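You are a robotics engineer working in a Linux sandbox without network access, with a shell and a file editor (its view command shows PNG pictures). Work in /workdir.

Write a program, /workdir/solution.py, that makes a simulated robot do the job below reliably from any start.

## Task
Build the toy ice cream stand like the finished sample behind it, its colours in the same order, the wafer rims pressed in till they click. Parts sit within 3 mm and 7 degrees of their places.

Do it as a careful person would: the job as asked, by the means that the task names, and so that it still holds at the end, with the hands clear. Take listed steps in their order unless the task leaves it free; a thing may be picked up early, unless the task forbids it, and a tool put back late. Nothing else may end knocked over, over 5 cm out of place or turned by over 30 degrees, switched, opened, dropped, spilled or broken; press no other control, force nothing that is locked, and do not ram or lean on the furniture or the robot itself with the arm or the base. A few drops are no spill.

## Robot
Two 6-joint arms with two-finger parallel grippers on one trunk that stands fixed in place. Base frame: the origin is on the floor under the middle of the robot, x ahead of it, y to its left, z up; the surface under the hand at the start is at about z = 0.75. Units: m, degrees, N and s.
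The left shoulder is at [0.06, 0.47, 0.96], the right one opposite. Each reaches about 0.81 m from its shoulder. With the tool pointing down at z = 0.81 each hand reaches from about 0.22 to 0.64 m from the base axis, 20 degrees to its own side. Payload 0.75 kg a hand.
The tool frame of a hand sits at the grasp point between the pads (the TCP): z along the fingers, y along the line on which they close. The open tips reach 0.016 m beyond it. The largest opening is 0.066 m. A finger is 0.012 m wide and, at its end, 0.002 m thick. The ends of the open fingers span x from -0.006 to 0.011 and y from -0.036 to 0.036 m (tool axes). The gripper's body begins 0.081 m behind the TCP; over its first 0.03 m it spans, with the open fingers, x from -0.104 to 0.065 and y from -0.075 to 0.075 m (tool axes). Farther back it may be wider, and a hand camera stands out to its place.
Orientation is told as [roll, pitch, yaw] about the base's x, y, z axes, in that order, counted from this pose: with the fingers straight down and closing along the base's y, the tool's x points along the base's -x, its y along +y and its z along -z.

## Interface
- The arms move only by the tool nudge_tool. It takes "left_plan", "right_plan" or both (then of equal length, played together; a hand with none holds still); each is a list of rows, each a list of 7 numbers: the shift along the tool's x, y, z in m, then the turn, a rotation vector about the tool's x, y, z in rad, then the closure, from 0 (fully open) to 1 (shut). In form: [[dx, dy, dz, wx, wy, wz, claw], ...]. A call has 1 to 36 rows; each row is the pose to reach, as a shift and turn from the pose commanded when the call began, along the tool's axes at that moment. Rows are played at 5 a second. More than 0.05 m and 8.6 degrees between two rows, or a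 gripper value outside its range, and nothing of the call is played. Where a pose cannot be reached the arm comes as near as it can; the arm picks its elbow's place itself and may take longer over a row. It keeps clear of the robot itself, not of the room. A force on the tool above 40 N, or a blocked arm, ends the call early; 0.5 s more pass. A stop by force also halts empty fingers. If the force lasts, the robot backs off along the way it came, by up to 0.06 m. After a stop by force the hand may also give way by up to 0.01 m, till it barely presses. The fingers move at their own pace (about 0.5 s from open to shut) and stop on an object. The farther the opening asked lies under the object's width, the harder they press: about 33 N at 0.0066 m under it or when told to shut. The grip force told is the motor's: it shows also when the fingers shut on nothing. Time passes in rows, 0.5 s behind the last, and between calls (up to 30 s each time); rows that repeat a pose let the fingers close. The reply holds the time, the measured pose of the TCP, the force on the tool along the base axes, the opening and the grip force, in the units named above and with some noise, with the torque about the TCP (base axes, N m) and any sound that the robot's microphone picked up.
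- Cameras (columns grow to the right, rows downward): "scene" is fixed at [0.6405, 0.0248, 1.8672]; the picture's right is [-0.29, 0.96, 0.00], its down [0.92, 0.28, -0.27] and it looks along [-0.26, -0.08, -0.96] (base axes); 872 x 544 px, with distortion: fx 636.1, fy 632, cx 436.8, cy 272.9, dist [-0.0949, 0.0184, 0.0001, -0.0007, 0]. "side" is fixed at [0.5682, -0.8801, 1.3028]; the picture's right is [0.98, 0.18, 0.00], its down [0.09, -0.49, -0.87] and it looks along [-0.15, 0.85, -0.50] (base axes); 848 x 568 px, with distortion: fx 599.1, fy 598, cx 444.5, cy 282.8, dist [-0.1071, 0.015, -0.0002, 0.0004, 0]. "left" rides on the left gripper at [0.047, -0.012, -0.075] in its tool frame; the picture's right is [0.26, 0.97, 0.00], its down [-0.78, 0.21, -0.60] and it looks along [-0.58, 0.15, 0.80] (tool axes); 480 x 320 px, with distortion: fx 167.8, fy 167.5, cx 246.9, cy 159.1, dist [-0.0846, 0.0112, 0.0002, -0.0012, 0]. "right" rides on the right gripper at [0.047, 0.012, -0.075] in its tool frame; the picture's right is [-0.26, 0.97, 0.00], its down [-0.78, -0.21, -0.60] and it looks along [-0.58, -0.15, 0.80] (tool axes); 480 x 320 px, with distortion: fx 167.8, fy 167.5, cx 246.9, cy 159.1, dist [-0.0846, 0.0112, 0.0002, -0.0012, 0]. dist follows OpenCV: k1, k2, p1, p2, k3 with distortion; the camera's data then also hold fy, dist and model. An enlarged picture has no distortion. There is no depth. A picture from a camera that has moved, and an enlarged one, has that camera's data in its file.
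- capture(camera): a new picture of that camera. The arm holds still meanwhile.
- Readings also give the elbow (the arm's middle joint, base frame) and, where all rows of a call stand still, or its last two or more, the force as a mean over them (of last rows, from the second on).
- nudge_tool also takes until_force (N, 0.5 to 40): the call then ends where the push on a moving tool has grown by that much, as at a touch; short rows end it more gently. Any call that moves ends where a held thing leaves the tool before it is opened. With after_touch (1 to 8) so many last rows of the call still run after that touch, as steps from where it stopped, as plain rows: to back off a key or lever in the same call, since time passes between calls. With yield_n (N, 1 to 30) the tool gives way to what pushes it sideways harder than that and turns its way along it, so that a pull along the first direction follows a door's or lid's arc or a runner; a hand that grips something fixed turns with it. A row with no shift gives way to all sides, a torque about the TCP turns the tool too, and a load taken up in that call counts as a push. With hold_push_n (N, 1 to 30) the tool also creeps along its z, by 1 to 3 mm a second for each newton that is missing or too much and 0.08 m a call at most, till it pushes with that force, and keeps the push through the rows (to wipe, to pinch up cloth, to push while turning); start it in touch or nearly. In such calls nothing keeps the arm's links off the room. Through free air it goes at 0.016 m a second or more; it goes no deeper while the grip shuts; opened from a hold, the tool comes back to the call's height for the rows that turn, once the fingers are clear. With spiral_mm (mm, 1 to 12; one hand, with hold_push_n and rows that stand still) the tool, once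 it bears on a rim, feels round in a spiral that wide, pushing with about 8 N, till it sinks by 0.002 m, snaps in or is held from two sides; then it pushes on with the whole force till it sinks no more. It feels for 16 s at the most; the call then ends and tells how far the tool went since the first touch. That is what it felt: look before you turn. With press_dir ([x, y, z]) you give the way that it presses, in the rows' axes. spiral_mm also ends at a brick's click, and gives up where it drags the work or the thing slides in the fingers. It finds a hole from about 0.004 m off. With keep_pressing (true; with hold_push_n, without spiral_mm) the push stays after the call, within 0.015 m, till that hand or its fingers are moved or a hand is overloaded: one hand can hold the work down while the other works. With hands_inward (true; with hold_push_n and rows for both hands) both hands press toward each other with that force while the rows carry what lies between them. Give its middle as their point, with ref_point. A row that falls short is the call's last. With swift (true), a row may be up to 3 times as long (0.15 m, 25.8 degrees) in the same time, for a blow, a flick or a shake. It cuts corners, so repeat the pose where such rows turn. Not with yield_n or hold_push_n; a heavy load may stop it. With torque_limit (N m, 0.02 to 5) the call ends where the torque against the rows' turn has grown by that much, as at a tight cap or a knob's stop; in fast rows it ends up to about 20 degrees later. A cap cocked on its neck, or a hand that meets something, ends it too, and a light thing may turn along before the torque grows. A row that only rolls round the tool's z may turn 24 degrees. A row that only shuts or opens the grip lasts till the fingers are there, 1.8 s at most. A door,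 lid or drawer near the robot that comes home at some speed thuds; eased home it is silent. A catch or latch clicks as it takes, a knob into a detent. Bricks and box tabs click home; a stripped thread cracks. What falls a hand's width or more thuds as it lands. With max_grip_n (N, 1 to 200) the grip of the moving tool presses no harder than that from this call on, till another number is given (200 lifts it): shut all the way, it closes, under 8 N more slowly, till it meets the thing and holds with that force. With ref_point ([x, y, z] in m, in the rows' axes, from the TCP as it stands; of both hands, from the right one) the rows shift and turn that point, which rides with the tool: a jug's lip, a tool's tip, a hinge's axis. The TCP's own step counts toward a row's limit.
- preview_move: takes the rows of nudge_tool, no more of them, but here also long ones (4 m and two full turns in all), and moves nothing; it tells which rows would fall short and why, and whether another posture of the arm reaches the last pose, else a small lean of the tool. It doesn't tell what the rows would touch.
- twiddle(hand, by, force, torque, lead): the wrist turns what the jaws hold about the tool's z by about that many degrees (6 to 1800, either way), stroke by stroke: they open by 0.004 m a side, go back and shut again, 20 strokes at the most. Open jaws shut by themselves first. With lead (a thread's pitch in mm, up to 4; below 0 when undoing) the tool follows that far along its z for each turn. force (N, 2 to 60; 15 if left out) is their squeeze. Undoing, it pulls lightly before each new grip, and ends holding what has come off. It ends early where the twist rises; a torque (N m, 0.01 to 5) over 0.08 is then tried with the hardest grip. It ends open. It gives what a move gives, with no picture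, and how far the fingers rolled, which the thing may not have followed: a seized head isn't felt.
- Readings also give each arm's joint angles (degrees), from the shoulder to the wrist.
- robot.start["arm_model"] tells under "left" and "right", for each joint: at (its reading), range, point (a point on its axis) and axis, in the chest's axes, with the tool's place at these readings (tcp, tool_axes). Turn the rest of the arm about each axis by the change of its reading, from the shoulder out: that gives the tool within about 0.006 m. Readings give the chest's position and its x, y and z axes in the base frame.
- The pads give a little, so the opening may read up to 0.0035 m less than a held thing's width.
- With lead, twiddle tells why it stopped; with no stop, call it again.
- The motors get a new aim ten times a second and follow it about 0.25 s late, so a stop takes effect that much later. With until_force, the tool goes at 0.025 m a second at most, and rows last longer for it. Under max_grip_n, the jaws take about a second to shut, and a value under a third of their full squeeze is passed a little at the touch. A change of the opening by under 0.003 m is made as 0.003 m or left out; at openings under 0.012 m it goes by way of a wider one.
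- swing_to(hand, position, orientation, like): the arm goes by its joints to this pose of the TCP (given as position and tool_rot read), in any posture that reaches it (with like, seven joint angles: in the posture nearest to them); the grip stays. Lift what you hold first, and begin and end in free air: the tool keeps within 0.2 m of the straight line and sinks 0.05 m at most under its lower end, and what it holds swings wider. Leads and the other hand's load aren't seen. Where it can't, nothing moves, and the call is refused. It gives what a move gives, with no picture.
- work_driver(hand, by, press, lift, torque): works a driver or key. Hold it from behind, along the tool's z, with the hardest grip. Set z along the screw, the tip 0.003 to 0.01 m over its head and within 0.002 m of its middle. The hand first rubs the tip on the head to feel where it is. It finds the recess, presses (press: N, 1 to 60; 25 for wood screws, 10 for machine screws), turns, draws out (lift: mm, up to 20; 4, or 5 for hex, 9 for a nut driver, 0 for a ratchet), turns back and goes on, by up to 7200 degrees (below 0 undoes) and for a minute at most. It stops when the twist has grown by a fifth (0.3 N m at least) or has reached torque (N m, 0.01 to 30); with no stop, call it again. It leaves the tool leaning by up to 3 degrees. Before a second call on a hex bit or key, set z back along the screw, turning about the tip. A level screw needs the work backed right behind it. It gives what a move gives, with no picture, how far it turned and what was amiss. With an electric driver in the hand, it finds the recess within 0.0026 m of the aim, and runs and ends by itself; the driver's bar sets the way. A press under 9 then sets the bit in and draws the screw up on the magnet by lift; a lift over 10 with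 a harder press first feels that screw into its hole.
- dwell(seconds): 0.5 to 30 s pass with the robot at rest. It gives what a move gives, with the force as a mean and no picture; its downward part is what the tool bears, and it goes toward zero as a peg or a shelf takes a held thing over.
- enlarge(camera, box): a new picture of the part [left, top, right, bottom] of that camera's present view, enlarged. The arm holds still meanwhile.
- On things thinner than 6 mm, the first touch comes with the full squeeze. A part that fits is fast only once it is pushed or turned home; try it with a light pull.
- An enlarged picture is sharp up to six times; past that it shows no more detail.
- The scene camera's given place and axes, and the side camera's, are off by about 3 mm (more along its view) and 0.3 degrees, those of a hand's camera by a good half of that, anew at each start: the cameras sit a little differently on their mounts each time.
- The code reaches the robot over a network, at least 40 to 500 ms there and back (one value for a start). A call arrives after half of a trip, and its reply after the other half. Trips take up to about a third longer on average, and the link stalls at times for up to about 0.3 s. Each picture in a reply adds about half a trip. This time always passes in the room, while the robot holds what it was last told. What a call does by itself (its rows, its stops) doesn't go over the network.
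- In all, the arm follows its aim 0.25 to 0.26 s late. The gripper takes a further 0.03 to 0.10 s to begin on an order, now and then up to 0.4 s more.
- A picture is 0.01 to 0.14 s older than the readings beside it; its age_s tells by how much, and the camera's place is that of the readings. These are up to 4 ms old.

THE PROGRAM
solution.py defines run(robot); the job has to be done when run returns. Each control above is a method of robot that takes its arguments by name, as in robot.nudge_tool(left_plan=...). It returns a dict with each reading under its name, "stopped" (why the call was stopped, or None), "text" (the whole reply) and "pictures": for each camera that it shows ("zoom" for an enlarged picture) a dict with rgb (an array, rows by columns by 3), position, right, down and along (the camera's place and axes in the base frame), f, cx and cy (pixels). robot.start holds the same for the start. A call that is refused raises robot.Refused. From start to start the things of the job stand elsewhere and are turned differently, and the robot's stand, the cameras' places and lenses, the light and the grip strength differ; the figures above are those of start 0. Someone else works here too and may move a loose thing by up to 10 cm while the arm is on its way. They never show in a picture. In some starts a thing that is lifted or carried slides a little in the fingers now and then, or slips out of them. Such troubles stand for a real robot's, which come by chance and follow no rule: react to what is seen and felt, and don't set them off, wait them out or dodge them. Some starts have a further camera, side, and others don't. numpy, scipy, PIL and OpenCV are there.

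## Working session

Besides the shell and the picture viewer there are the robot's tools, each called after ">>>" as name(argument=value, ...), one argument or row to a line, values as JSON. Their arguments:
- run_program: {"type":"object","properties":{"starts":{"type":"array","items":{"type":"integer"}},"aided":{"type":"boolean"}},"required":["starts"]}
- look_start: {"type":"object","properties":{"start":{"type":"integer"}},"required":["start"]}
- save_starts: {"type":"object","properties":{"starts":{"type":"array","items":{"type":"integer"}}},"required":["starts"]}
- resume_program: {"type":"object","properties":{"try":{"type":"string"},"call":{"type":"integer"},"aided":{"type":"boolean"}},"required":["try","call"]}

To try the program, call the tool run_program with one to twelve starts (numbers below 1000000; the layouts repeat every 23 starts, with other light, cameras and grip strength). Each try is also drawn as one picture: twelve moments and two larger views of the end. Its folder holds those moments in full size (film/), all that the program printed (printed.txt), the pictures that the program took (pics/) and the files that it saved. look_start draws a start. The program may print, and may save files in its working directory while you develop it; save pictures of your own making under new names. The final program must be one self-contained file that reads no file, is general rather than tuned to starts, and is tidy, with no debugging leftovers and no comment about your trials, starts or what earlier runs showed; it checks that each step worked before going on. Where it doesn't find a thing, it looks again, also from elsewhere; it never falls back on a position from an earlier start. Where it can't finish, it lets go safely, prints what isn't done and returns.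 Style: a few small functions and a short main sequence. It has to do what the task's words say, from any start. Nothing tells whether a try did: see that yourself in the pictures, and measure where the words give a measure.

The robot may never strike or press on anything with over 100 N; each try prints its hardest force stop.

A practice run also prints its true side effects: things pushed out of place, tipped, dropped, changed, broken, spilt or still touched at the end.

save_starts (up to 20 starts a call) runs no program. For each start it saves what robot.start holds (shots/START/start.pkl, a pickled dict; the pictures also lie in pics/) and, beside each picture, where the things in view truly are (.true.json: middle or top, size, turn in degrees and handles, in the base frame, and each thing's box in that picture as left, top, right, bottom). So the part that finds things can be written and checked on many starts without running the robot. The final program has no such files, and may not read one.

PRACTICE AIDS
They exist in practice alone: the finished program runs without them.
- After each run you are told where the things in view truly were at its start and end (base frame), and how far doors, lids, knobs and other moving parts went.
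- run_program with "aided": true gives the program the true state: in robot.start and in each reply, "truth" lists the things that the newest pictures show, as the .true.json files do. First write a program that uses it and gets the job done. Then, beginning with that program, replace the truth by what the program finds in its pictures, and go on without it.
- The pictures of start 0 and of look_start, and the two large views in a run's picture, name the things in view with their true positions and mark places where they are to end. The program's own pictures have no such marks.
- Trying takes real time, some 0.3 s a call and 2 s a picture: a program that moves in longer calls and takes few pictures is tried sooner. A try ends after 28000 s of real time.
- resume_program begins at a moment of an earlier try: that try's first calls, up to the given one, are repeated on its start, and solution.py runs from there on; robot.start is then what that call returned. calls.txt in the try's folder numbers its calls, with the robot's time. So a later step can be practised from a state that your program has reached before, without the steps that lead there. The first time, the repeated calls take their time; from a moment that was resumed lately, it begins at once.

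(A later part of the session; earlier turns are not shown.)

```bash
cd /workdir && cat src/p3_*.py src/p4_*.py
```

```text
# ---------------------------------------------------------------- arms

UPPER, FORE, HAND, BEND = .3058, .3, .19975, 78.775 * DEG
HAND_TO_TOOL = np.array([[0, 0, 1.], [0, 1, 0], [-1, 0, 0]])
DOWN = np.diag([-1., 1, -1])
SIDES = {'left': 1, 'right': -1}
OPENING = 66 * MM
# The joints, here: waist, shoulder, elbow, forearm roll, wrist pitch, wrist roll.  Moves are planned between LOW and HIGH.
LOW, HIGH = np.array([[-150, -85, 20, -150, 7, -170], [150, 68.5, 165, 150, 120, 170]]) * DEG
STOPS = np.array([[-170, -100, 13, -174, 2, -174], [170, 69.8, 172, 174, 125, 174]]) * DEG
PLAY = np.array([.29, .47, .41, .1, .12, .15]) * DEG   # how far friction leaves each behind its aim
GIVE = np.array([0, .77, .71, 6.3, 3.3, 0]) * DEG      # how far each gives to the arm's weight
STIFFNESS = np.array([83, 245, 245, 52, 88, 50])       # N m / rad
SCATTER = .13 * DEG                                    # of where each comes to rest


def links(q):
    """Elbow, wrist and tool pose, from the shoulder."""
    q = np.moveaxis(q, -1, 0)
    waist = rz(q[0])
    elbow = (waist @ ry(q[1] - BEND))[..., 0] * UPPER
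    forearm = waist @ ry(q[1] + q[2] - np.pi / 2)
    wrist = elbow + forearm[..., 0] * FORE
    hand = forearm @ rx(q[3]) @ ry(q[4]) @ rx(q[5])
    return elbow, wrist, pose(hand @ HAND_TO_TOOL, wrist + hand[..., 0] * HAND)


def forward(q):
    return links(q)[2]


def backward(T):
    """The joint angles for tool poses; where the arm is too short, it is stretched out toward them."""
    x, y, z = np.moveaxis(T[..., :3, 3] - HAND * T[..., :3, 2], -1, 0)
    c = (x * x + y * y + z * z - UPPER ** 2 - FORE ** 2) / (2 * UPPER * FORE)
    bend = np.arccos(np.clip(c, -1, 1))
    rise = np.arctan2(z, np.hypot(x, y)) + np.arctan2(FORE * np.sin(bend), UPPER + FORE * np.cos(bend))
    waist = np.arctan2(y, x)
    M = np.swapaxes(rz(waist) @ ry(bend - rise), -1, -2) @ T[..., :3, :3] @ HAND_TO_TOOL.T
    return np.stack([waist, BEND - rise, np.pi / 2 - BEND + bend, np.arctan2(M[..., 1, 0], -M[..., 2, 0]),
                     np.arccos(np.clip(M[..., 0, 0], -1, 1)), np.arctan2(M[..., 0, 1], M[..., 0, 2])], -1)


def in_range(q, low=LOW, high=HIGH):
    return ((q > low) & (q < high)).all(-1)


def sag(q, force=ORIGIN, point=ORIGIN):
    """By how much the aim of each joint has to lead it to bear the arm's weight and exert the force at this point of the tool."""
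    elbow, wrist, T = links(q[..., None, :] + np.vstack([np.eye(6) * TINY, np.zeros(6)]))
    height = elbow[..., 2] / UPPER + .73 * (wrist - elbow)[..., 2] / FORE + .09 * T[..., 2, 2]
    work = (T[..., :3, :3] @ point + T[..., :3, 3]) @ force
    strain = GIVE * height[..., None] + work[..., None] / STIFFNESS
    return (np.diagonal(strain, 0, -2, -1) - strain[..., 6, :]) / TINY


def between(A, B, step, turn_step=5 * DEG, least=1):
    """Poses on the straight way from A to B, ending with B."""
    x = untwist(B @ inv(A), A[:3, 3])
    n = int(np.ceil(max(norm(x[:3]) / step, norm(x[3:]) / turn_step, least, 1)))
    return twist(np.outer(np.arange(1, n + 1) / n, x), A[:3, 3]) @ A


def joint_line(a, b):
    """Joint angles on the straight way from a to b, close enough for one row each."""
    fine = np.linspace(a, b, 200)
    T = forward(fine)
    shifts = norm(np.diff(T[:, :3, 3], axis=0)) / .03
    turns = norm(np.diff(T[:, :3, :3], axis=0).reshape(-1, 9)) / np.sqrt(2) / (5.5 * DEG)
    rows = np.r_[0, np.cumsum(np.maximum(np.maximum(shifts, turns), np.abs(b - a).max() / 200 / (8 * DEG)) + 1e-9)]
    marks = np.linspace(0, rows[-1], int(rows[-1]) + 2)[1:]
    return a + np.outer(np.interp(marks, rows, np.linspace(0, 1, 200)), b - a)


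class Arm:
    """One arm.  errors holds what its readings are off by: the joints' zeros, its stand, its camera's mount.
    load is the part in its fingers, with its pose in the tool's frame; taken is that pose when the part last
    shifted, and hold the grip on it."""

    SPREAD = np.r_[[2 * DEG] * 6, [.006, .006, .003], [.4 * DEG] * 3, [.0013, .0013, .0035], [.25 * DEG] * 3]

    def __init__(self, robot, name):
        self.robot, self.name, self.side = robot, name, SIDES[name]
        self.shoulder = np.array([.06, .47 * self.side, .96])
        self.errors, self.claw = np.zeros(18), 0.0
        self.table = self.load = self.taken = self.hold = None
        self.read(robot.start)
        self.aim, self.goal, self.doubt = self.q + sag(self.q), self.q, np.full(6, SCATTER ** 2)
        self.slack, self.strain = np.zeros(6), np.zeros(6)
        self.mount = inv(self.T) @ View(robot.start['pictures'][name]).T

    def read(self, reply):
        self.reply, self.gap = reply, reply[self.name + '_finger_gap']
        self.q = np.radians(reply[self.name + '_joint angles'])[[0, 1, 3, 4, 5, 6]] * self.mirror(-self.side)
        R = Rotation.from_euler('xyz', reply[self.name + '_tool_rot'], degrees=True).as_matrix() @ DOWN
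        self.read_pose(pose(R, reply[self.name + '_position']))

    def read_pose(self, T):
        """The pose is read more finely than the joints are."""
        q = backward(shift(*-self.shoulder) @ T)
        if np.abs(q - self.q).max() < 2 * DEG:
            self.q = q

    @staticmethod
    def mirror(side):
        return np.array([side, 1, 1, side, 1, side])

    def stand(self, errors):
        return shift(*self.shoulder) @ twist(errors[6:12])

    def tool_at(self, q, errors=None):
        errors = self.errors if errors is None else errors
        return self.stand(errors) @ forward(q + errors[:6])

    def camera_at(self, q, errors):
        return self.tool_at(q, errors) @ self.mount @ twist(errors[12:])

    def look(self, things):
        """A picture from the hand's camera."""
        view = View(self.robot.capture(camera=self.name)['pictures'][self.name], self)
        self.read_pose(view.T @ inv(self.mount))
        view.q, view.T = self.q, self.camera_at(self.q, self.errors)
        view.blind = cv2.dilate(view.paint(hand_shape(round(self.gap / MM))[:2], self.T), np.ones((7, 7)))
        return view.lit(things + [self.carried] if self.load else things)

    @staticmethod
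    def zoom(whole, point, radius):
        """The part of a hand's picture around the point, as a camera that faces it would show it."""
        part, along = copy.copy(whole), unit(point - whole.eye)
        right = unit(np.cross(whole.T[:3, 1], along))
        part.T, part.dist, part.memory = pose(np.c_[right, np.cross(along, right), along], whole.eye), np.zeros(5), {}
        part.focal, half = whole.focal * 1.5, int(min(radius * whole.scale(point) * 1.5, 250))
        part.size, part.centre = np.full(2, 2 * half + 1), np.full(2, half)
        rays = np.dstack([*(np.mgrid[-half:half + 1, -half:half + 1][::-1] / part.focal[:, None, None]), np.ones(part.size)])
        pixels = whole.project(apply(part.T, rays)).astype(np.float32)
        part.rgb, part.blind = cv2.remap(whole.rgb, pixels, None, cv2.INTER_LINEAR), (~whole.shows(pixels)).astype(np.uint8)
        return part

    @property
    def T(self):
        return self.tool_at(self.q)

    @property
    def carried(self):
        return self.load.at(self.T @ self.load.T)

    @property
    def holding(self):
        return self.load is not None and self.gap > 5 * MM

    def joints(self, T):
        return backward(inv(self.stand(self.errors)) @ T) - self.errors[:6]

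    def send(self, rows, aim, **limits):
        """Plays rows that end at this aim of the joints.  Returns why they were stopped, if they were."""
        try:
            self.read(self.robot.nudge_tool(**{self.name + '_plan': [[*row, self.claw] for row in rows]}, **limits))
        except self.robot.Refused as refusal:
            raise Failed(f'a move was refused: {refusal}') from refusal
        self.aim = aim
        if self.reply['stopped']:
            self.aim, self.goal, self.doubt = self.q, self.q, np.full(6, DEG ** 2)
        return self.reply['stopped']

    def play(self, aims):
        aims = np.clip(aims, *STOPS)
        if stopped := self.send([untwist(T).tolist() for T in inv(forward(self.aim)) @ forward(aims)], aims[-1]):
            raise Failed(f'the {self.name} arm was stopped: {stopped}')

    def follow(self, path):
        """Goes through these joint angles in free air, leading each joint by what weight and friction take.
        Where it arrives tells by how much the aims are off."""
        for first in range(0, len(path), 36):
            part, before = path[first:first + 36], self.q
            self.slack *= len(path) > 1
            self.play(part + sag(part) + self.friction(self.q, part))
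            self.goal, self.strain = part[-1], np.zeros(6)
            self.doubt += np.square(.01 * (self.q - before)) + np.square(.2 * SCATTER)
            rest = self.q + sag(self.q)
            slid = (np.abs(self.slack) == 1) & (np.abs(self.q - before) > SCATTER)
            gain = slid * self.doubt / (self.doubt + SCATTER ** 2)
            aim = self.aim + gain * (rest + PLAY * self.slack - self.aim)
            self.aim, self.doubt = np.clip(aim, rest - PLAY - 2 * SCATTER, rest + PLAY + 2 * SCATTER), self.doubt * (1 - gain)

    def friction(self, start, path):
        leads = []
        for step in np.diff([start, *path], axis=0):
            self.slack = np.clip(self.slack + step / SCATTER, -1, 1)
            leads.append(PLAY * self.slack)
        return leads

    def move(self, T, step=.02):
        self.follow(self.joints(between(self.T, T, step)))

    def slide(self, T, force=ORIGIN, point=ORIGIN, step=1.5 * MM):
        """Moves in touch with something: on from the last goal, whether or not the tool has reached that,
        and more and more with this force at this point of the tool."""
        strain = sag(self.joints(T), force, point) - sag(self.joints(T))
        path = self.joints(between(self.tool_at(self.goal), T, step, 1.5 * DEG, np.abs(strain - self.strain).max() / (.4 * DEG))[-36:])
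        self.play(path + sag(path) + self.friction(self.goal, path) + np.linspace(self.strain, strain, len(path) + 1)[1:])
        self.goal, self.strain = path[-1], strain

    def settle(self, T, within, tries=3):
        """Corrects the pose till the tool is this near to T, or for so many tries if it is not far off."""
        if not in_range(self.joints(T), *STOPS):
            raise Failed(f'the {self.name} hand cannot get there')
        missed = 0
        for attempt in itertools.count():
            distance, angle = apart(T, self.T)
            near = distance < within + 3 * MM
            if near and (attempt >= tries or (distance < within and angle < 1 * DEG)):
                return
            missed = 0 if near or not attempt else missed + distance
            if missed > 30 * MM:
                raise Failed(f'the {self.name} hand is held up')
            self.move(T)

    def line_up(self, T, point):
        """Brings this point of the tool over where it would be at T, ready for a move straight down."""
        self.move(T, .006)
        for _ in range(4):
            off = apply(self.T, point) - apply(T, point)
            if norm(off[:2]) > 1 * MM or off[2] < -2.5 * MM or apart(T, self.T)[1] > .7 * DEG:
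                self.move(above(T, max(off[2], 0)))
        self.slack *= 0

    def grip(self, gap, force=200):
        self.claw = float(np.clip(1 - gap / OPENING, 0, 1))
        self.send([[0] * 6] * 2, self.aim, max_grip_n=force)


# ---------------------------------------------------------------- finding things

class Camera:
    """The overhead camera.  errors holds what its given pose is off by."""

    SPREAD = np.r_[.003, .003, .006, [.3 * DEG] * 3]

    def __init__(self, robot):
        self.robot, self.errors, self.table = robot, np.zeros(6), None
        self.mount = View(robot.start['pictures']['scene']).T

    def camera_at(self, _, errors):
        return self.mount @ twist(errors)

    def view(self, picture):
        view = View(picture, self)
        view.T = self.camera_at(None, self.errors)
        return view

    def look(self, things):
        return self.view(self.robot.capture(camera='scene')['pictures']['scene']).lit(things)

    def zoom(self, whole, point, radius):
        """An enlarged view of what lies this near to the point, or of as much of it as shows."""
        size = whole.size
        half = np.clip(radius * whole.scale(point) / size[1], 1 / 12, .45) * size
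        middle = np.clip(whole.project(point), half, size - half)
        box = np.round(np.r_[middle - half, middle + half]).astype(int).tolist()
        return self.view(self.robot.enlarge(camera='scene', box=box)['pictures']['zoom'])


def resting(kind, R, spot, floor=TABLE):
    """The pose of a part that is turned by R, with its middle over the spot, on the floor."""
    shape = SHAPES[kind]
    return pose(R, np.r_[spot[:2] - (R @ shape.middle)[:2], floor - (shape.corners @ R[2]).min()])


# How a thing may lie: its tilt, its turns about its own axis, the step and end of its headings, how likely it is.
FLATS = ('base', 'deck', 'rack', 'board', 'plinth')
LYING = {
    **dict.fromkeys(FLATS, [(0, [0], 3, 180, 1)]),
    'deck': [(0, [0], 3, 180, 1), (40, [0], 5, 360, .8), (80, [0], 5, 360, .8)],
    'pillar': [(0, [0], 10, 60, 1), (90, [0], 10, 360, .95)],
    'cone': [(71.7, [0], 10, 360, 1), (180, [0], 10, 60, .95), (0, [0], 10, 60, .85),
             (50, [0, 30], 20, 360, .95), (90, [0, 30], 20, 360, .9)],
    'rim': [(0, [0], 6, 60, 1), (180, [0], 6, 60, .85), (90, [0], 15, 360, .85)],
    'scoop': [(0, [0], 5, 33, 1), (38, [0, 11, 22], 15, 360, .85), (108, [0, 11, 22], 15, 360, .75),
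              (135, [0, 11, 22], 30, 360, .7), (165, [0, 11, 22], 45, 360, .7)],
}


def table_front(things):
    """Where the table begins, going by the sample at its back."""
    return max([.15] + [t.T[0, 3] - .55 for t in things if t.kind == 'plinth'])


def open_to_view(view, known):
    """The mask of the pixels that show the work table and no known thing."""
    top = box(table_front(known) / MM - 10, 800, -700, 720, 750, 751)
    mask = view.paint([top, box(620, 800, -300, 400, 750, 960)], np.eye(4)) & (1 - view.blind)
    for thing in known:
        if thing.kind not in FLATS:
            mask &= 1 - view.paint(thing.shape.solids, thing.T)
    return mask


def unexplained(view, colour, known):
    """How much each pixel shows of this colour, apart from the known things that have it too."""
    key = colour, *(thing.T.tobytes() for thing in known)
    if key in view.memory:
        return view.memory[key]
    mask = open_to_view(view, known)
    for thing in known:
        if set(kindred(thing.colour)) & set(kindred(colour)) or thing.kind == 'plinth':
            mask &= 1 - cv2.dilate(view.paint(thing.shape.solids, thing.T), np.ones((5, 5)))
    return view.memory.setdefault(key, view.share(*kindred(colour)) * mask)


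def slide(view, guesses, known, cells=36):
    """Slides each guess (a list of things) to where its colours fit the view best; best guess first."""
    first = guesses[0]
    middle = np.mean([t.middle for t in first], 0)
    radius = max(norm(t.middle - middle) + t.shape.radius for t in first)
    factor = min(1, cells / radius / view.scale(middle))
    canvas = view.around(view.project(middle), factor, [int(2.6 * cells) | 1] * 2)
    against = view.share(*BACKGROUND) * (1 - view.blind)
    evidence = {c: cv2.resize(unexplained(view, c, known) - against, None, fx=factor, fy=factor, interpolation=cv2.INTER_AREA)
                for c in {t.colour for t in first}}
    found = []
    for things in guesses:
        covered, score = canvas.blind.copy(), 0
        for thing in sorted(things, key=lambda t: -t.middle[2] - .02 * (t.kind == 'cone')):
            mask = canvas.paint(thing.shape.solids, thing.T) & (1 - covered)
            covered |= mask
            score = score + cv2.filter2D(evidence[thing.colour], -1, mask.astype(np.float32), borderType=cv2.BORDER_CONSTANT)
        _, best, _, pixel = cv2.minMaxLoc(score)
        to = view.ground((np.array(pixel) + .5) / factor - .5, middle[2])[0]
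        found.append((best, [t.at(shift(*(to - middle)) @ t.T) for t in things]))
    return [things for _, things in sorted(found, key=lambda f: -f[0])]


def spread(sideways, upward, tilt, heading):
    """How far a pose may be off, in mm and degrees."""
    return np.array([sideways, sideways, upward, tilt, tilt, heading]) * MM_AND_DEG


def fitted(things, views, how_far, others, reaches=(8, 6, 4, 3, 2, 1.5), axes=np.eye(3)):
    """The things laid on their edges in the views, and the share of their border that was found."""
    motion, share = align(things, views, pose(axes, things[0].middle), how_far, others, reaches)
    return [t.at(motion @ t.T) for t in things], share


def tracked(things, views, near, far, others, axes=np.eye(3)):
    """The things fitted near where they were, unless the first view's camera shows them much better farther off.
    Also returned: the share of their border that this view shows in place, and whether they are far off."""
    found, _ = fitted(things, views, near, others, (4, 3, 2, 1.5), axes)
    hits, total = border_found(found, views[0], others)
    if hits < .8 * total:
        jump = rough_align(things, views[0], pose(axes, things[0].middle), far, others)
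        views = [view for view in views if view.camera is views[0].camera]
        again, _ = fitted([t.at(jump @ t.T) for t in things], views, (near + far) / 2, others, (4, 3, 2, 1.5), axes)
        more, of = border_found(again, views[0], others)
        if more > 1.25 * hits + 3:
            return again, more / of, True
    return found, hits / total, False


def overlap(thing, view, known):
    """How well the thing covers the patch of its colour, from 0 to 1."""
    own, mask = unexplained(view, thing.colour, known), view.paint(thing.shape.solids, thing.T)
    for hole in thing.shape.holes * (thing.kind == 'deck'):
        cv2.fillConvexPoly(mask, np.round(view.project(apply(thing.T, hole))).astype(np.int32), 0)
    near = cv2.dilate(mask, np.ones((int(.016 * view.scale(thing.middle)) | 1,) * 2))
    return (own * mask).sum() / ((own * near).sum() + (view.share(*BACKGROUND) * (1 - view.blind) * mask).sum() + 1)


def holes_seen(thing, view):
    """The share of the edges of its holes that the view shows in place."""
    line = Outline(thing, view)
    offsets, clear = line.measure(view, 2)
    x, y, _ = np.abs(apply(inv(thing.T), line.points)).T
    inner = (x < 95 * MM) & (y < 22 * MM)
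    return ((clear > .1) & (np.abs(offsets) < 1.5) & inner).sum() / max(inner.sum(), 15)


def grounded(thing, eye, known):
    """The thing, moved along the line of sight till it lies on the table, on a known flat thing or in a holder."""
    def at_level(z):
        return thing.at(pose(p=(thing.middle - eye) * (z - lowest) / (thing.middle - eye)[2]) @ thing.T)

    lowest = apply(thing.T, thing.shape.corners)[:, 2].min()
    for floor in sorted(known, key=lambda t: -t.middle[2]):
        for seat in seats(floor, thing.kind):
            if at_level(seat[2, 3]).sits_at(seat, 9 * MM, 3 * MM):
                return at_level(seat[2, 3])
        top = apply(floor.T, floor.shape.corners)[:, 2].max()
        under = np.r_[at_level(top).middle[:2], top - 2 * MM]
        if floor.kind in FLATS and thing.kind in GRIPS and floor.shape.distance(apply(inv(floor.T), under)) < 0:
            return at_level(top)
    return at_level(TABLE)


def propped(thing, views, others):
    """The part at another height and tilt if the views show it much better so: it may lie on or lean against something."""
    sight, own = views[0].eye - thing.middle, apply(thing.T, thing.shape.corners)[:, 2].min()
    views = sorted((v for v in views if v.shows(v.project(thing.middle))), key=lambda v: -v.scale(thing.middle))[:6] or views
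    found = edges_found(thing, views, others)
    guesses = [thing.at(shift(*sight * (z - own) / sight[2]) @ thing.T) for z in TABLE + np.arange(0, .11, .015) if found < .85]
    trials = [fitted([guess], views, spread(5, 10, 15, 6), others)[0][0] for guess in guesses]
    return max([thing, *trials], key=lambda trial: found + .1 if trial is thing else edges_found(trial, views, others))


def identify(view, kinds, colour, spot, known, more_views=()):
    """The thing of one of these kinds that fits best near the spot, and how well it does.
    More views help to tell how a part lies."""
    trials = []
    for kind in kinds:
        for tilt, rolls, step, end, odds in LYING[kind]:
            guesses = [[Thing(kind, resting(kind, rz(heading * DEG) @ rx(tilt * DEG) @ rz(roll * DEG), spot), colour)]
                       for roll in rolls for heading in range(0, end, step)]
            how_far = spread(6, 10, 12, 10) if kind == 'cone' else spread(4, 1.5, .05 if not tilt else 8 if kind == 'scoop' else 2, 10)
            guesses = [guess for guess, in slide(view, guesses, known)[:3 if kind in ('cone', 'scoop') else 1]]
            raised = [grounded(guess, view.eye, known) for guess in guesses]
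            for guess in guesses + [high for high, low in zip(raised, guesses) if high.T[2, 3] > low.T[2, 3] + .02]:
                (thing,), share = fitted([guess], [view], how_far, known)
                share = (share + holes_seen(thing, view)) / 2 if kind == 'deck' else share
                score = odds * share * overlap(thing, view, known)
                trials.append((max(score, holes_seen(thing, view)) if kind == 'rack' else score, thing, how_far))
    trials.sort(key=lambda trial: -trial[0])
    (score, best, _), views = trials[0], [view, *more_views]
    if more_views and best.kind == 'cone':
        again = [fitted([thing], views, how_far, known, (5, 4, 3, 2, 1.5)) for _, thing, how_far in trials[:8]]
        best = max(again, key=lambda trial: trial[1])[0][0]
    elif more_views and best.kind in GRIPS:
        again = [fitted([grounded(thing, view.eye, known)], views, how_far, known, (5, 3, 2, 1.5))[0][0] for _, thing, how_far in trials]
        best = max(again, key=lambda thing: edges_found(thing, views, known))
    best = best if best.kind == 'cone' else grounded(best, view.eye, known)
    if more_views and best.kind in GRIPS and score > .3:
        best = propped(best, views, known)
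    over = best.at(best.T @ pose(rx(np.pi), 10 * MM * UP))   # the deck's holes are narrower on its underside
    return over if best.kind == 'deck' and holes_seen(over, view) > holes_seen(best, view) + .2 else best, score


def search(view, kinds, colour, known, more_views=()):
    """One more thing of this colour in the view, or None."""
    radius = SHAPES[kinds[0]].radius
    patches = unexplained(view, colour, known).copy()
    for _ in range(4):
        blur = max(1, .45 * radius * view.scale(view.ground(view.centre, TABLE)[0]))
        _, strength, _, pixel = cv2.minMaxLoc(cv2.GaussianBlur(patches, (0, 0), blur))
        if strength < .06:
            break
        spot = view.ground(np.array(pixel, float), TABLE + .02)[0]
        thing, score = identify(view.camera.zoom(view, spot, radius * 1.25 + .03), kinds, colour, spot, known, more_views)
        if score > .3:
            return thing
        cv2.circle(patches, pixel, int(2 * blur), 0, -1)
    return None


def find_body(view, things, known, swing):
    """Finds things that stand together: where they are given, or anywhere, turned by up to swing degrees."""
    def refined(things):
        things, _ = fitted(things, [view], spread(8, .1, .01, 3), known, (4, 3, 2))
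        middle = np.mean([t.middle for t in things], 0)
        return fitted(things, [view.camera.zoom(view, middle, .2)], spread(3, .1, .01, 1), known, (4, 3, 2, 1.5))

    moved = things
    for headings in (np.linspace(-swing, swing, swing // 5 + 1), range(-8, 9, 2)):
        turns = twist(np.outer(headings, spread(0, 0, 0, 1)), moved[0].middle)
        moved = slide(view, [[t.at(motion @ t.T) for t in moved] for motion in turns], known)[0]
    return max(refined(things), refined(moved), key=lambda found: found[1])
```

```bash
cd /workdir && cat src/p5_*.py src/p6_*.py
```

```text
# ---------------------------------------------------------------- calibration

PARK = np.array([30, -28, 116, 0, 92, 0]) * DEG
LOOKOUTS = np.array([(-21, -5, 122, 0, 63, 0), (-10, 6, 116, -42, 53, -150), (-55, 34, 72, 20, 43, -120),
                     (-64, 4, 117, 35, 61, -60), (-32, 26, 80, 0, 93, -22), (-39, 25, 86, -6, 35, 0),
                     (-60, 28, 76, 0, 77, 90), (-27, 4, 121, 16, 20, 129)]) * DEG


def first_errors(arm, views, things):
    """The arm's errors roughly, from where each of its pictures seems to have been taken."""
    seen = []
    for view in views:
        view.T = arm.camera_at(view.q, arm.errors)
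        sure = sum(share > .6 for _, _, share in seen) >= 3
        frame, how_far = pose(p=apply(view.T, -.03 * UP)), spread(4, 4, 1, 1) if sure else spread(10, 10, 3.5, 3.5)
        motion, share = align(things, [view], frame, how_far, start=rough_align(things, view, frame, how_far))
        seen.append((view.q, inv(motion) @ view.T, share))

        def misses(errors):
            off = [untwist(inv(T) @ arm.camera_at(q, errors)) * share ** 2 for q, T, share in seen]
            return np.r_[(off / spread(2, 2, .4, .4)).ravel(), errors / arm.SPREAD]

        arm.errors = least_squares(misses, arm.errors, x_scale=arm.SPREAD, loss='soft_l1').x


def leeway(thing):
    """How far a thing may be from where the overhead camera saw it."""
    flat = abs(thing.T[2, 2]) > np.cos(3 * DEG) and apply(thing.T, thing.shape.corners)[:, 2].min() < TABLE + 3 * MM
    return spread(4, .1, .02, 5) if flat else spread(4, 4, 5, 5)


def adjust(cameras, views, bodies, reaches=(3, 2, 1.5, 1.5)):
    """Fits the errors of all cameras and the poses of all bodies (lists of things) to the views at once."""
    spreads = [camera.SPREAD for camera in cameras] + [leeway(body[0]) for body in bodies]
    columns = np.split(np.arange(sum(map(len, spreads))), np.cumsum(list(map(len, spreads)))[:-1])
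    x = np.concatenate([camera.errors for camera in cameras] + [np.zeros(6)] * len(bodies))
    things = sum(bodies, [])
    for reach in reaches:
        rows = []
        for view in views:
            camera = view.camera
            view.T = camera.camera_at(view.q, camera.errors)
            jolts = view.T @ inv([camera.camera_at(view.q, camera.errors + d) for d in np.eye(len(camera.SPREAD)) * TINY])
            for body, own in zip(bodies, columns[len(cameras):]):
                motions = np.concatenate([jolts, twist(np.eye(6) * TINY, body[0].middle)])
                part = np.vstack([edge_rows(thing, view, things, reach, motions) for thing in body])
                rows.append(np.zeros((len(part), len(x) + 4)))
                rows[-1][:, np.r_[columns[cameras.index(camera)], own, -4:0]] = part
        step, _ = best_step(np.vstack(rows), reach, np.concatenate(spreads), x)
        x += step
        for camera, own in zip(cameras, columns):
            camera.errors = x[own]
        for body, own in zip(bodies, columns[len(cameras):]):
            move_along(body, twist(step[own], body[0].middle))
    for view in views:
        view.T = view.camera.camera_at(view.q, view.camera.errors)


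# ---------------------------------------------------------------- planning

# How each part is usually held.  The grip's offset along the part's x, its height, its heading and its skew; how far
# the fingertips reach past the contact, best first (mm and degrees); a cost.
GRIPS = {
    'pillar': [(0, 48, 0, 0, (9,), 0), (0, 48, 30, 0, (9, 5), 4)],
    'deck': [(x, 5, 0, 0, (3.5, 2, .5, -1, -2.5), abs(x) / 10) for x in (0, -34, 34, -68, 68, -92, 92)],
    'cone': [(0, 69, 0, 0, (10,), 0), (0, 69, 30, 0, (10,), 2.5), (0, 45, 0, 0, (7,), 4), (0, 45, 30, 0, (7,), 6), (0, 25, 30, 0, (5,), 8)],
    'rim': [(0, 12.7, 0, 0, (8, 5, 2), 0), (0, 12.7, 0, 0, (-1, -3), 5)],
    'scoop': [(0, 26, 0, 0, (7,), 0)],
}
# How it can be held at a pinch: the least and the most of the same five figures.
PINCHES = {
    'pillar': [(0, 15, -30, 0, 3), (0, 58, 30, 0, 9)],
    'deck': [(-104, 5, -8, 0, -2.5), (104, 5, 8, 0, 3.5)],
    'cone': [(0, 16, -30, -22, 2), (0, 69, 30, 22, 10)],
    'rim': [(0, 12.7, -30, -6, 1), (0, 12.7, 30, 6, 8)],
    'scoop': [(0, 25, -8, -45, 2), (0, 30, 8, 45, 8)],
}
LIKE_SIDES = {'pillar': 6, 'deck': 2, 'cone': 6, 'rim': 6, 'scoop': 24}
LIFT = {'pillar': .035, 'deck': .035, 'cone': .066, 'rim': .03, 'scoop': .035}
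PAD_X, OFF_TABLE, BACK_OFF, FAR, PUSH = 2.5 * MM, 1.2 * MM, .055, .03, .04
PLATFORM_X, PLATFORM_Z = .188, .843   # the robot's own platform, with the margin that it keeps to that
MOVE_COST, TIP_COST = 8, 4
SETTLES = {'cone': (40, 105), 'rim': (0, 83)}   # from these tilts a part that is let go settles as such parts lie
SCOOP_ON_SIDE = 114
DECK_ON_END = twist(np.array([0, 0, 0, 0, 80 * DEG, 0]), np.array([122 * MM, 0, 0]))


def sides_of(kind):
    """The turns about its own axis that leave a part as it is."""
    return pose(rz(np.arange(LIKE_SIDES[kind]) * 2 * np.pi / LIKE_SIDES[kind]))


def grip_pose(offset, height, heading, skew, bite, lean):
    """The tool's pose in the frame of the part."""
    R = rz(heading * DEG) @ rx(skew * DEG) @ ry(lean * DEG) @ DOWN
    contact = np.stack(np.broadcast_arrays(offset, 0, height), -1) * MM
    return pose(R, contact) @ pose(p=np.multiply.outer(bite * MM - TIP, UP) - [PAD_X, 0, 0])


class Grip:
    """A way to hold a part: the tool's pose G in its frame, its width there, the opening (mm) to come with,
    and the force to hold it with: a cone's taper would shoot it out of a hard grip."""

    def __init__(self, kind, figures, cost, usual=True):
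        self.figures, self.G, self.cost, self.usual = figures, grip_pose(*figures), cost, usual
        self.force = 15 if kind == 'cone' else 200
        points = apply(inv(self.G), SHAPES[kind].points) - [PAD_X, 0, TIP]
        beside = np.maximum(np.abs(points[:, 0]) - 6 * MM + .2 * points[:, 2], points[:, 2])
        held, near = (points[beside <= max(beside.min(), margin)] for margin in (0, 3 * MM))
        self.G, self.width = self.G @ shift(y=(held[:, 1].min() + held[:, 1].max()) / 2), np.ptp(held[:, 1])
        self.opening = min(int(max(self.width / MM + 9.5, np.ptp(near[:, 1]) / MM + 7)), 65)
        skin, on_pads = apply(inv(self.G), SHAPES[kind].skin), held[held[:, 2] > -20 * MM, 1]
        self.fits = (len(on_pads) > 0 and np.ptp(on_pads) > max(self.width - 1 * MM, 10 * MM)
                     and min(solid.distance(skin).min() for solid in hand_shape(self.opening)) > 2 * MM)


@functools.cache
def grips_of(kind):
    grips = [Grip(kind, (*where, bite, lean), cost + .25 * (bites[0] - bite))
             for *where, bites, cost in GRIPS[kind] for bite in bites for lean in range(-170, 181, 10)]
    return [grip for grip in grips if grip.fits]


class Place:
    """A pose for a part, on the table or on a support that may still be moved; rest is the place that it settles into."""

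    def __init__(self, support, T, rest=None):
        self.support, self.offset, self.rest = support, inv(support.T) @ T if support else T, rest or self

    @property
    def T(self):
        return self.support.T @ self.offset if self.support else self.offset


class Room:
    """What a hand has to keep clear of."""

    def __init__(self, things, clutter=np.zeros((0, 3)), wall=np.inf):
        self.things, self.wall = things, wall
        edge = np.linspace((PLATFORM_X, -.62, PLATFORM_Z), (PLATFORM_X, .62, PLATFORM_Z), 200)
        self.points = np.vstack([apply(t.T, t.shape.skin) for t in things] + [clutter, edge])

    def off_furniture(self, points):
        x, z = points[..., 0], points[..., 2]
        return np.minimum(np.minimum(z - TABLE, self.wall - x), np.maximum(x - PLATFORM_X, z - PLATFORM_Z)).min(-1)

    def clearance(self, solids, poses):
        """How near the solids come to any of the things at each of these poses, up to FAR."""
        if len(poses) > 12:
            return np.concatenate([self.clearance(solids, poses[i:i + 12]) for i in range(0, len(poses), 12)])
        corners = apply(poses, np.vstack([s.corners for s in solids]))
        low, high = corners.min((0, 1)) - FAR, corners.max((0, 1)) + FAR
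        points = apply(inv(poses), self.points[((self.points > low) & (self.points < high)).all(1)])
        least = np.full(len(poses), FAR)
        for solid in solids:
            i, j = np.nonzero(np.square(points - solid.middle).sum(2) < (solid.radius + FAR) ** 2)
            np.minimum.at(least, i, solid.distance(points[i, j]))
        for thing in self.things:
            i, j = np.nonzero(np.square(corners - thing.middle).sum(2) < (thing.shape.radius + FAR) ** 2)
            if len(i):
                np.minimum.at(least, i, thing.shape.distance(apply(inv(thing.T), corners[i, j])))
        return least

    def off_forearm(self, arm, q):
        elbow, wrist, _ = links(q)
        along = arm.shoulder + np.linspace(elbow, wrist, 7).reshape(-1, 3)
        return cdist(along, self.points[self.points[:, 2] > along[:, 2].min() - .08]).min(initial=1) - .045


def way_in(T, lift):
    """Tool poses on the two ways to and from T: along the fingers and from straight above."""
    T = T[..., None, :, :]
    return np.concatenate([T @ pose(p=np.outer([0, .2, .5, 1], -UP * BACK_OFF)), above(T, np.array([.25, .55, 1]) * lift)], -3)


def effort(arm, T, kind, openings, room):
    """How awkward each of the tool poses T is for the arm; infinite where it is out of the question."""
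    cost, lean, openings = np.full(len(T), np.inf), np.pi - tilt_of(T), np.broadcast_to(openings, len(T))
    groups = [np.flatnonzero((openings == opening) & (lean < 72 * DEG)) for opening in set(openings)]
    for i in (group[first:first + 2000] for group in groups for first in range(0, len(group), 2000)):
        q = arm.joints(way_in(T[i], LIFT[kind])[:, [0, 3, 6]])
        floor = room.off_furniture(apply(T[i], hand_corners(openings[i[0]])))
        fine = in_range(q).all(1) & (np.ptp(q, axis=1).max(1) < 50 * DEG) & (floor > OFF_TABLE)
        strains = [lean[i] / 40, (q[:, :, 1].max(1) - 64 * DEG) / 3, (50 * DEG - q[:, :, 2].min(1)) / 14, (30 * DEG - q[:, :, 4].min(1)) / 14]
        cost[i] = np.where(fine, np.square(np.maximum(strains, 0) / DEG).sum(0) + (lean[i] / (55 * DEG)) ** 6, np.inf)
    return cost


def crowding(arm, T, kind, opening, room):
    """The cost of coming near other things on the way to and from the tool pose T."""
    free = min(room.clearance(hand_shape(opening), way_in(T, LIFT[kind])).min(), room.off_forearm(arm, arm.joints(T)))
    return 16 * MM / (max(free, 0) + 1 * MM) + 3 * max(0, 1 - free / MM) if free > -3 * MM else np.inf


def cheapest(arm, tools, kind, openings, room):
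    """The least cost of these tool poses, and which of them has it."""
    cost, best, openings = effort(arm, tools, kind, openings, room), (np.inf, None), np.broadcast_to(openings, len(tools))
    for i in np.argsort(cost):
        if cost[i] < best[0]:
            best = min(best, (cost[i] + crowding(arm, tools[i], kind, openings[i], room), i), key=lambda pair: pair[0])
    return best


def tools_at(poses, kind, grips):
    """The tool's pose for each pose of a part, each grip and each side; and the opening for each."""
    tools = np.array(poses)[:, None, None] @ sides_of(kind) @ np.array([grip.G for grip in grips])[:, None]
    return tools, np.broadcast_to([[grip.opening] for grip in grips], tools.shape[:3]).ravel()


def easiest_pick(arms, thing, room):
    tools, openings = tools_at([thing.T], thing.kind, grips_of(thing.kind))
    return min(cheapest(arm, tools.reshape(-1, 4, 4), thing.kind, openings, room)[0] for arm in arms)


def improvised(arm, thing, room):
    """Grips for a part that lies too awkwardly for the usual ones: many are drawn, and the best are varied."""
    def reachable(draws, sides):
        return itertools.compress(zip(draws, sides), effort(arm, sides @ grip_pose(*draws.T), kind, 30, room) < np.inf)

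    kind, best = thing.kind, []
    low, high = np.c_[PINCHES[kind], [-180, 180]]
    batches = ((CHANCE.uniform(low, high, (30000, 6)), CHANCE.choice(thing.T @ sides_of(kind), 30000)) for _ in range(20))
    trials = itertools.chain.from_iterable(itertools.starmap(reachable, batches))
    for scatter in (.1, .06, .04, .02, 0):
        for figures, side in itertools.islice(trials, 150 if best else 500):
            skew, bite = figures[3:5]
            grip = Grip(kind, figures, 6 + (skew / 12) ** 2 + .4 * (high[4] - bite), usual=False)
            if grip.fits:
                best.append((grip.cost + cheapest(arm, side[None] @ grip.G, kind, grip.opening, room)[0], grip, side))
        best = sorted((trial for trial in best if trial[0] < np.inf), key=lambda trial: trial[0])[:8]
        if not best:
            break
        draws, sides = np.array([grip.figures for _, grip, _ in best] * 200), np.array([side for *_, side in best] * 200)
        trials = reachable(np.clip(draws + scatter * CHANCE.normal(size=draws.shape) * np.minimum(high - low, 100), low, high), sides)
    return [grip for _, grip, _ in best]


def route(arms, thing, goals, stations, room, doubt, direct=True, more_grips=()):
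    """The cheapest way to get a part to one of the goals, by way of stations if need be or if it may not go direct.

    Returns its cost and its first move: the part, the arm, its grip, its pose at the part, and the place to take it to."""
    kind, grips, places = thing.kind, [*grips_of(thing.kind), *more_grips], [Place(None, thing.T), *goals, *stations]
    tools, openings = tools_at([place.T for place in places], kind, grips)
    cost = np.stack([effort(arm, tools.reshape(-1, 4, 4), kind, openings, room).reshape(tools.shape[:3]) for arm in arms], 1)
    cost[0] += doubt * CHANCE.random(cost.shape[1:]) * 2
    cost[[place.support is not None for place in places], :, len(grips_of(kind)):] = np.inf
    tops = np.array([apply(place.T, thing.shape.corners)[:, 2].max() for place in places])
    cost += np.where(tools[..., 2, 3] < tops[:, None, None] - .065, np.inf, 0)[:, None]
    rests = np.array([places.index(place.rest) for place in places])
    per_move, least, checked = np.tile([MOVE_COST + g.cost for g in grips], len(arms)), cost.min(3), set()
    while True:
        C = least.reshape(len(places), -1)
        to_go, plans = np.r_[np.inf, np.zeros(len(goals)), np.full(len(stations), np.inf)], []
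        for first in (False, False, True):
            onward = C + to_go[:, None]
            if first and not direct:
                onward[:1 + len(goals)] = np.inf
            whole = C + onward.min(0) + per_move
            plans.append((whole.argmin(1), onward.argmin(0)))
            to_go[1:] = (np.minimum(to_go, whole.min(1))[rests] + TIP_COST * (rests != range(len(rests))))[1:]
        if whole[0].min() == np.inf:
            return np.inf, None
        at, stops = 0, []
        for best_grip, best_place in reversed(plans):
            if not 0 < at <= len(goals):
                a, g = divmod(best_grip[at], len(grips))
                to = best_place[best_grip[at]]
                stops += [(place, a, g, cost[place, a, g].argmin()) for place in (at, to)]
                at = rests[to]
        unchecked = set(stops) - checked
        if not unchecked:
            (_, a, g, side), (to, *_) = stops[:2]
            return whole[0].min(), (thing, arms[a], grips[g], tools[0, g, side], places[to])
        for place, a, g, side in unchecked:
            cost[place, a, g, side] += crowding(arms[a], tools[place, g, side], kind, grips[g].opening, room)
            least[place, a, g] = cost[place, a, g].min()
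        checked |= unchecked


def best_release(arm, places, room):
    """The best of the places for the part as it sits in the fingers, turned to its best side, or None.
    If need be, a place on the table is raised a little."""
    for rise in (0, 4 * MM, 9 * MM, 20 * MM)[:1 if places[0].support else None]:
        turned = [Place(place.support, above(place.T, rise) @ side) for place in places for side in sides_of(arm.load.kind)]
        _, best = cheapest(arm, np.array([place.T for place in turned]) @ inv(arm.load.T), arm.load.kind, arm.hold.opening, room)
        if best is not None:
            return turned[best]
    return None


def clear_way(arm, goal, room):
    """The legs of a way by the joints to goal, raised as far as it takes to keep clear of things."""
    def margin(path):
        T = arm.tool_at(path)
        movers = [(hand_shape(round(arm.gap / MM)), T)] + ([(arm.load.shape.solids, T @ arm.load.T)] if arm.load else [])
        return np.min([np.minimum(room.clearance(solids, poses), room.off_furniture(apply(poses, np.vstack([s.corners for s in solids]))))
                       for solids, poses in movers], 0)

    ends, best = margin(np.array([arm.q, goal])), (-np.inf, None)
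    for first, last in sorted(itertools.product((0, 5, 11, 20, 32), repeat=2), key=sum):
        stops = [arm.q, arm.q - np.eye(6)[1] * first * DEG, goal - np.eye(6)[1] * last * DEG, goal]
        legs = [joint_line(a, b) for a, b in zip(stops, stops[1:]) if np.abs(a - b).max() > TINY]
        path = np.vstack([np.linspace(a, b, 3)[1:] for a, b in itertools.pairwise(np.vstack([arm.q, *legs]))] or [goal])
        tips = arm.tool_at(path)[:, :3, 3]
        wanted = np.min([np.full(len(path), .025), *(end - 2 * MM + .3 * norm(tips - arm.tool_at(q)[:3, 3])
                                                     for end, q in zip(ends, (arm.q, goal)))], 0)
        short = min((margin(path) - wanted).min(), room.off_forearm(arm, path), 0)
        best = max(best, (short - .03 * MM * (first + last), legs), key=lambda way: way[0])
        if short == 0:
            break
    return best[1]
```

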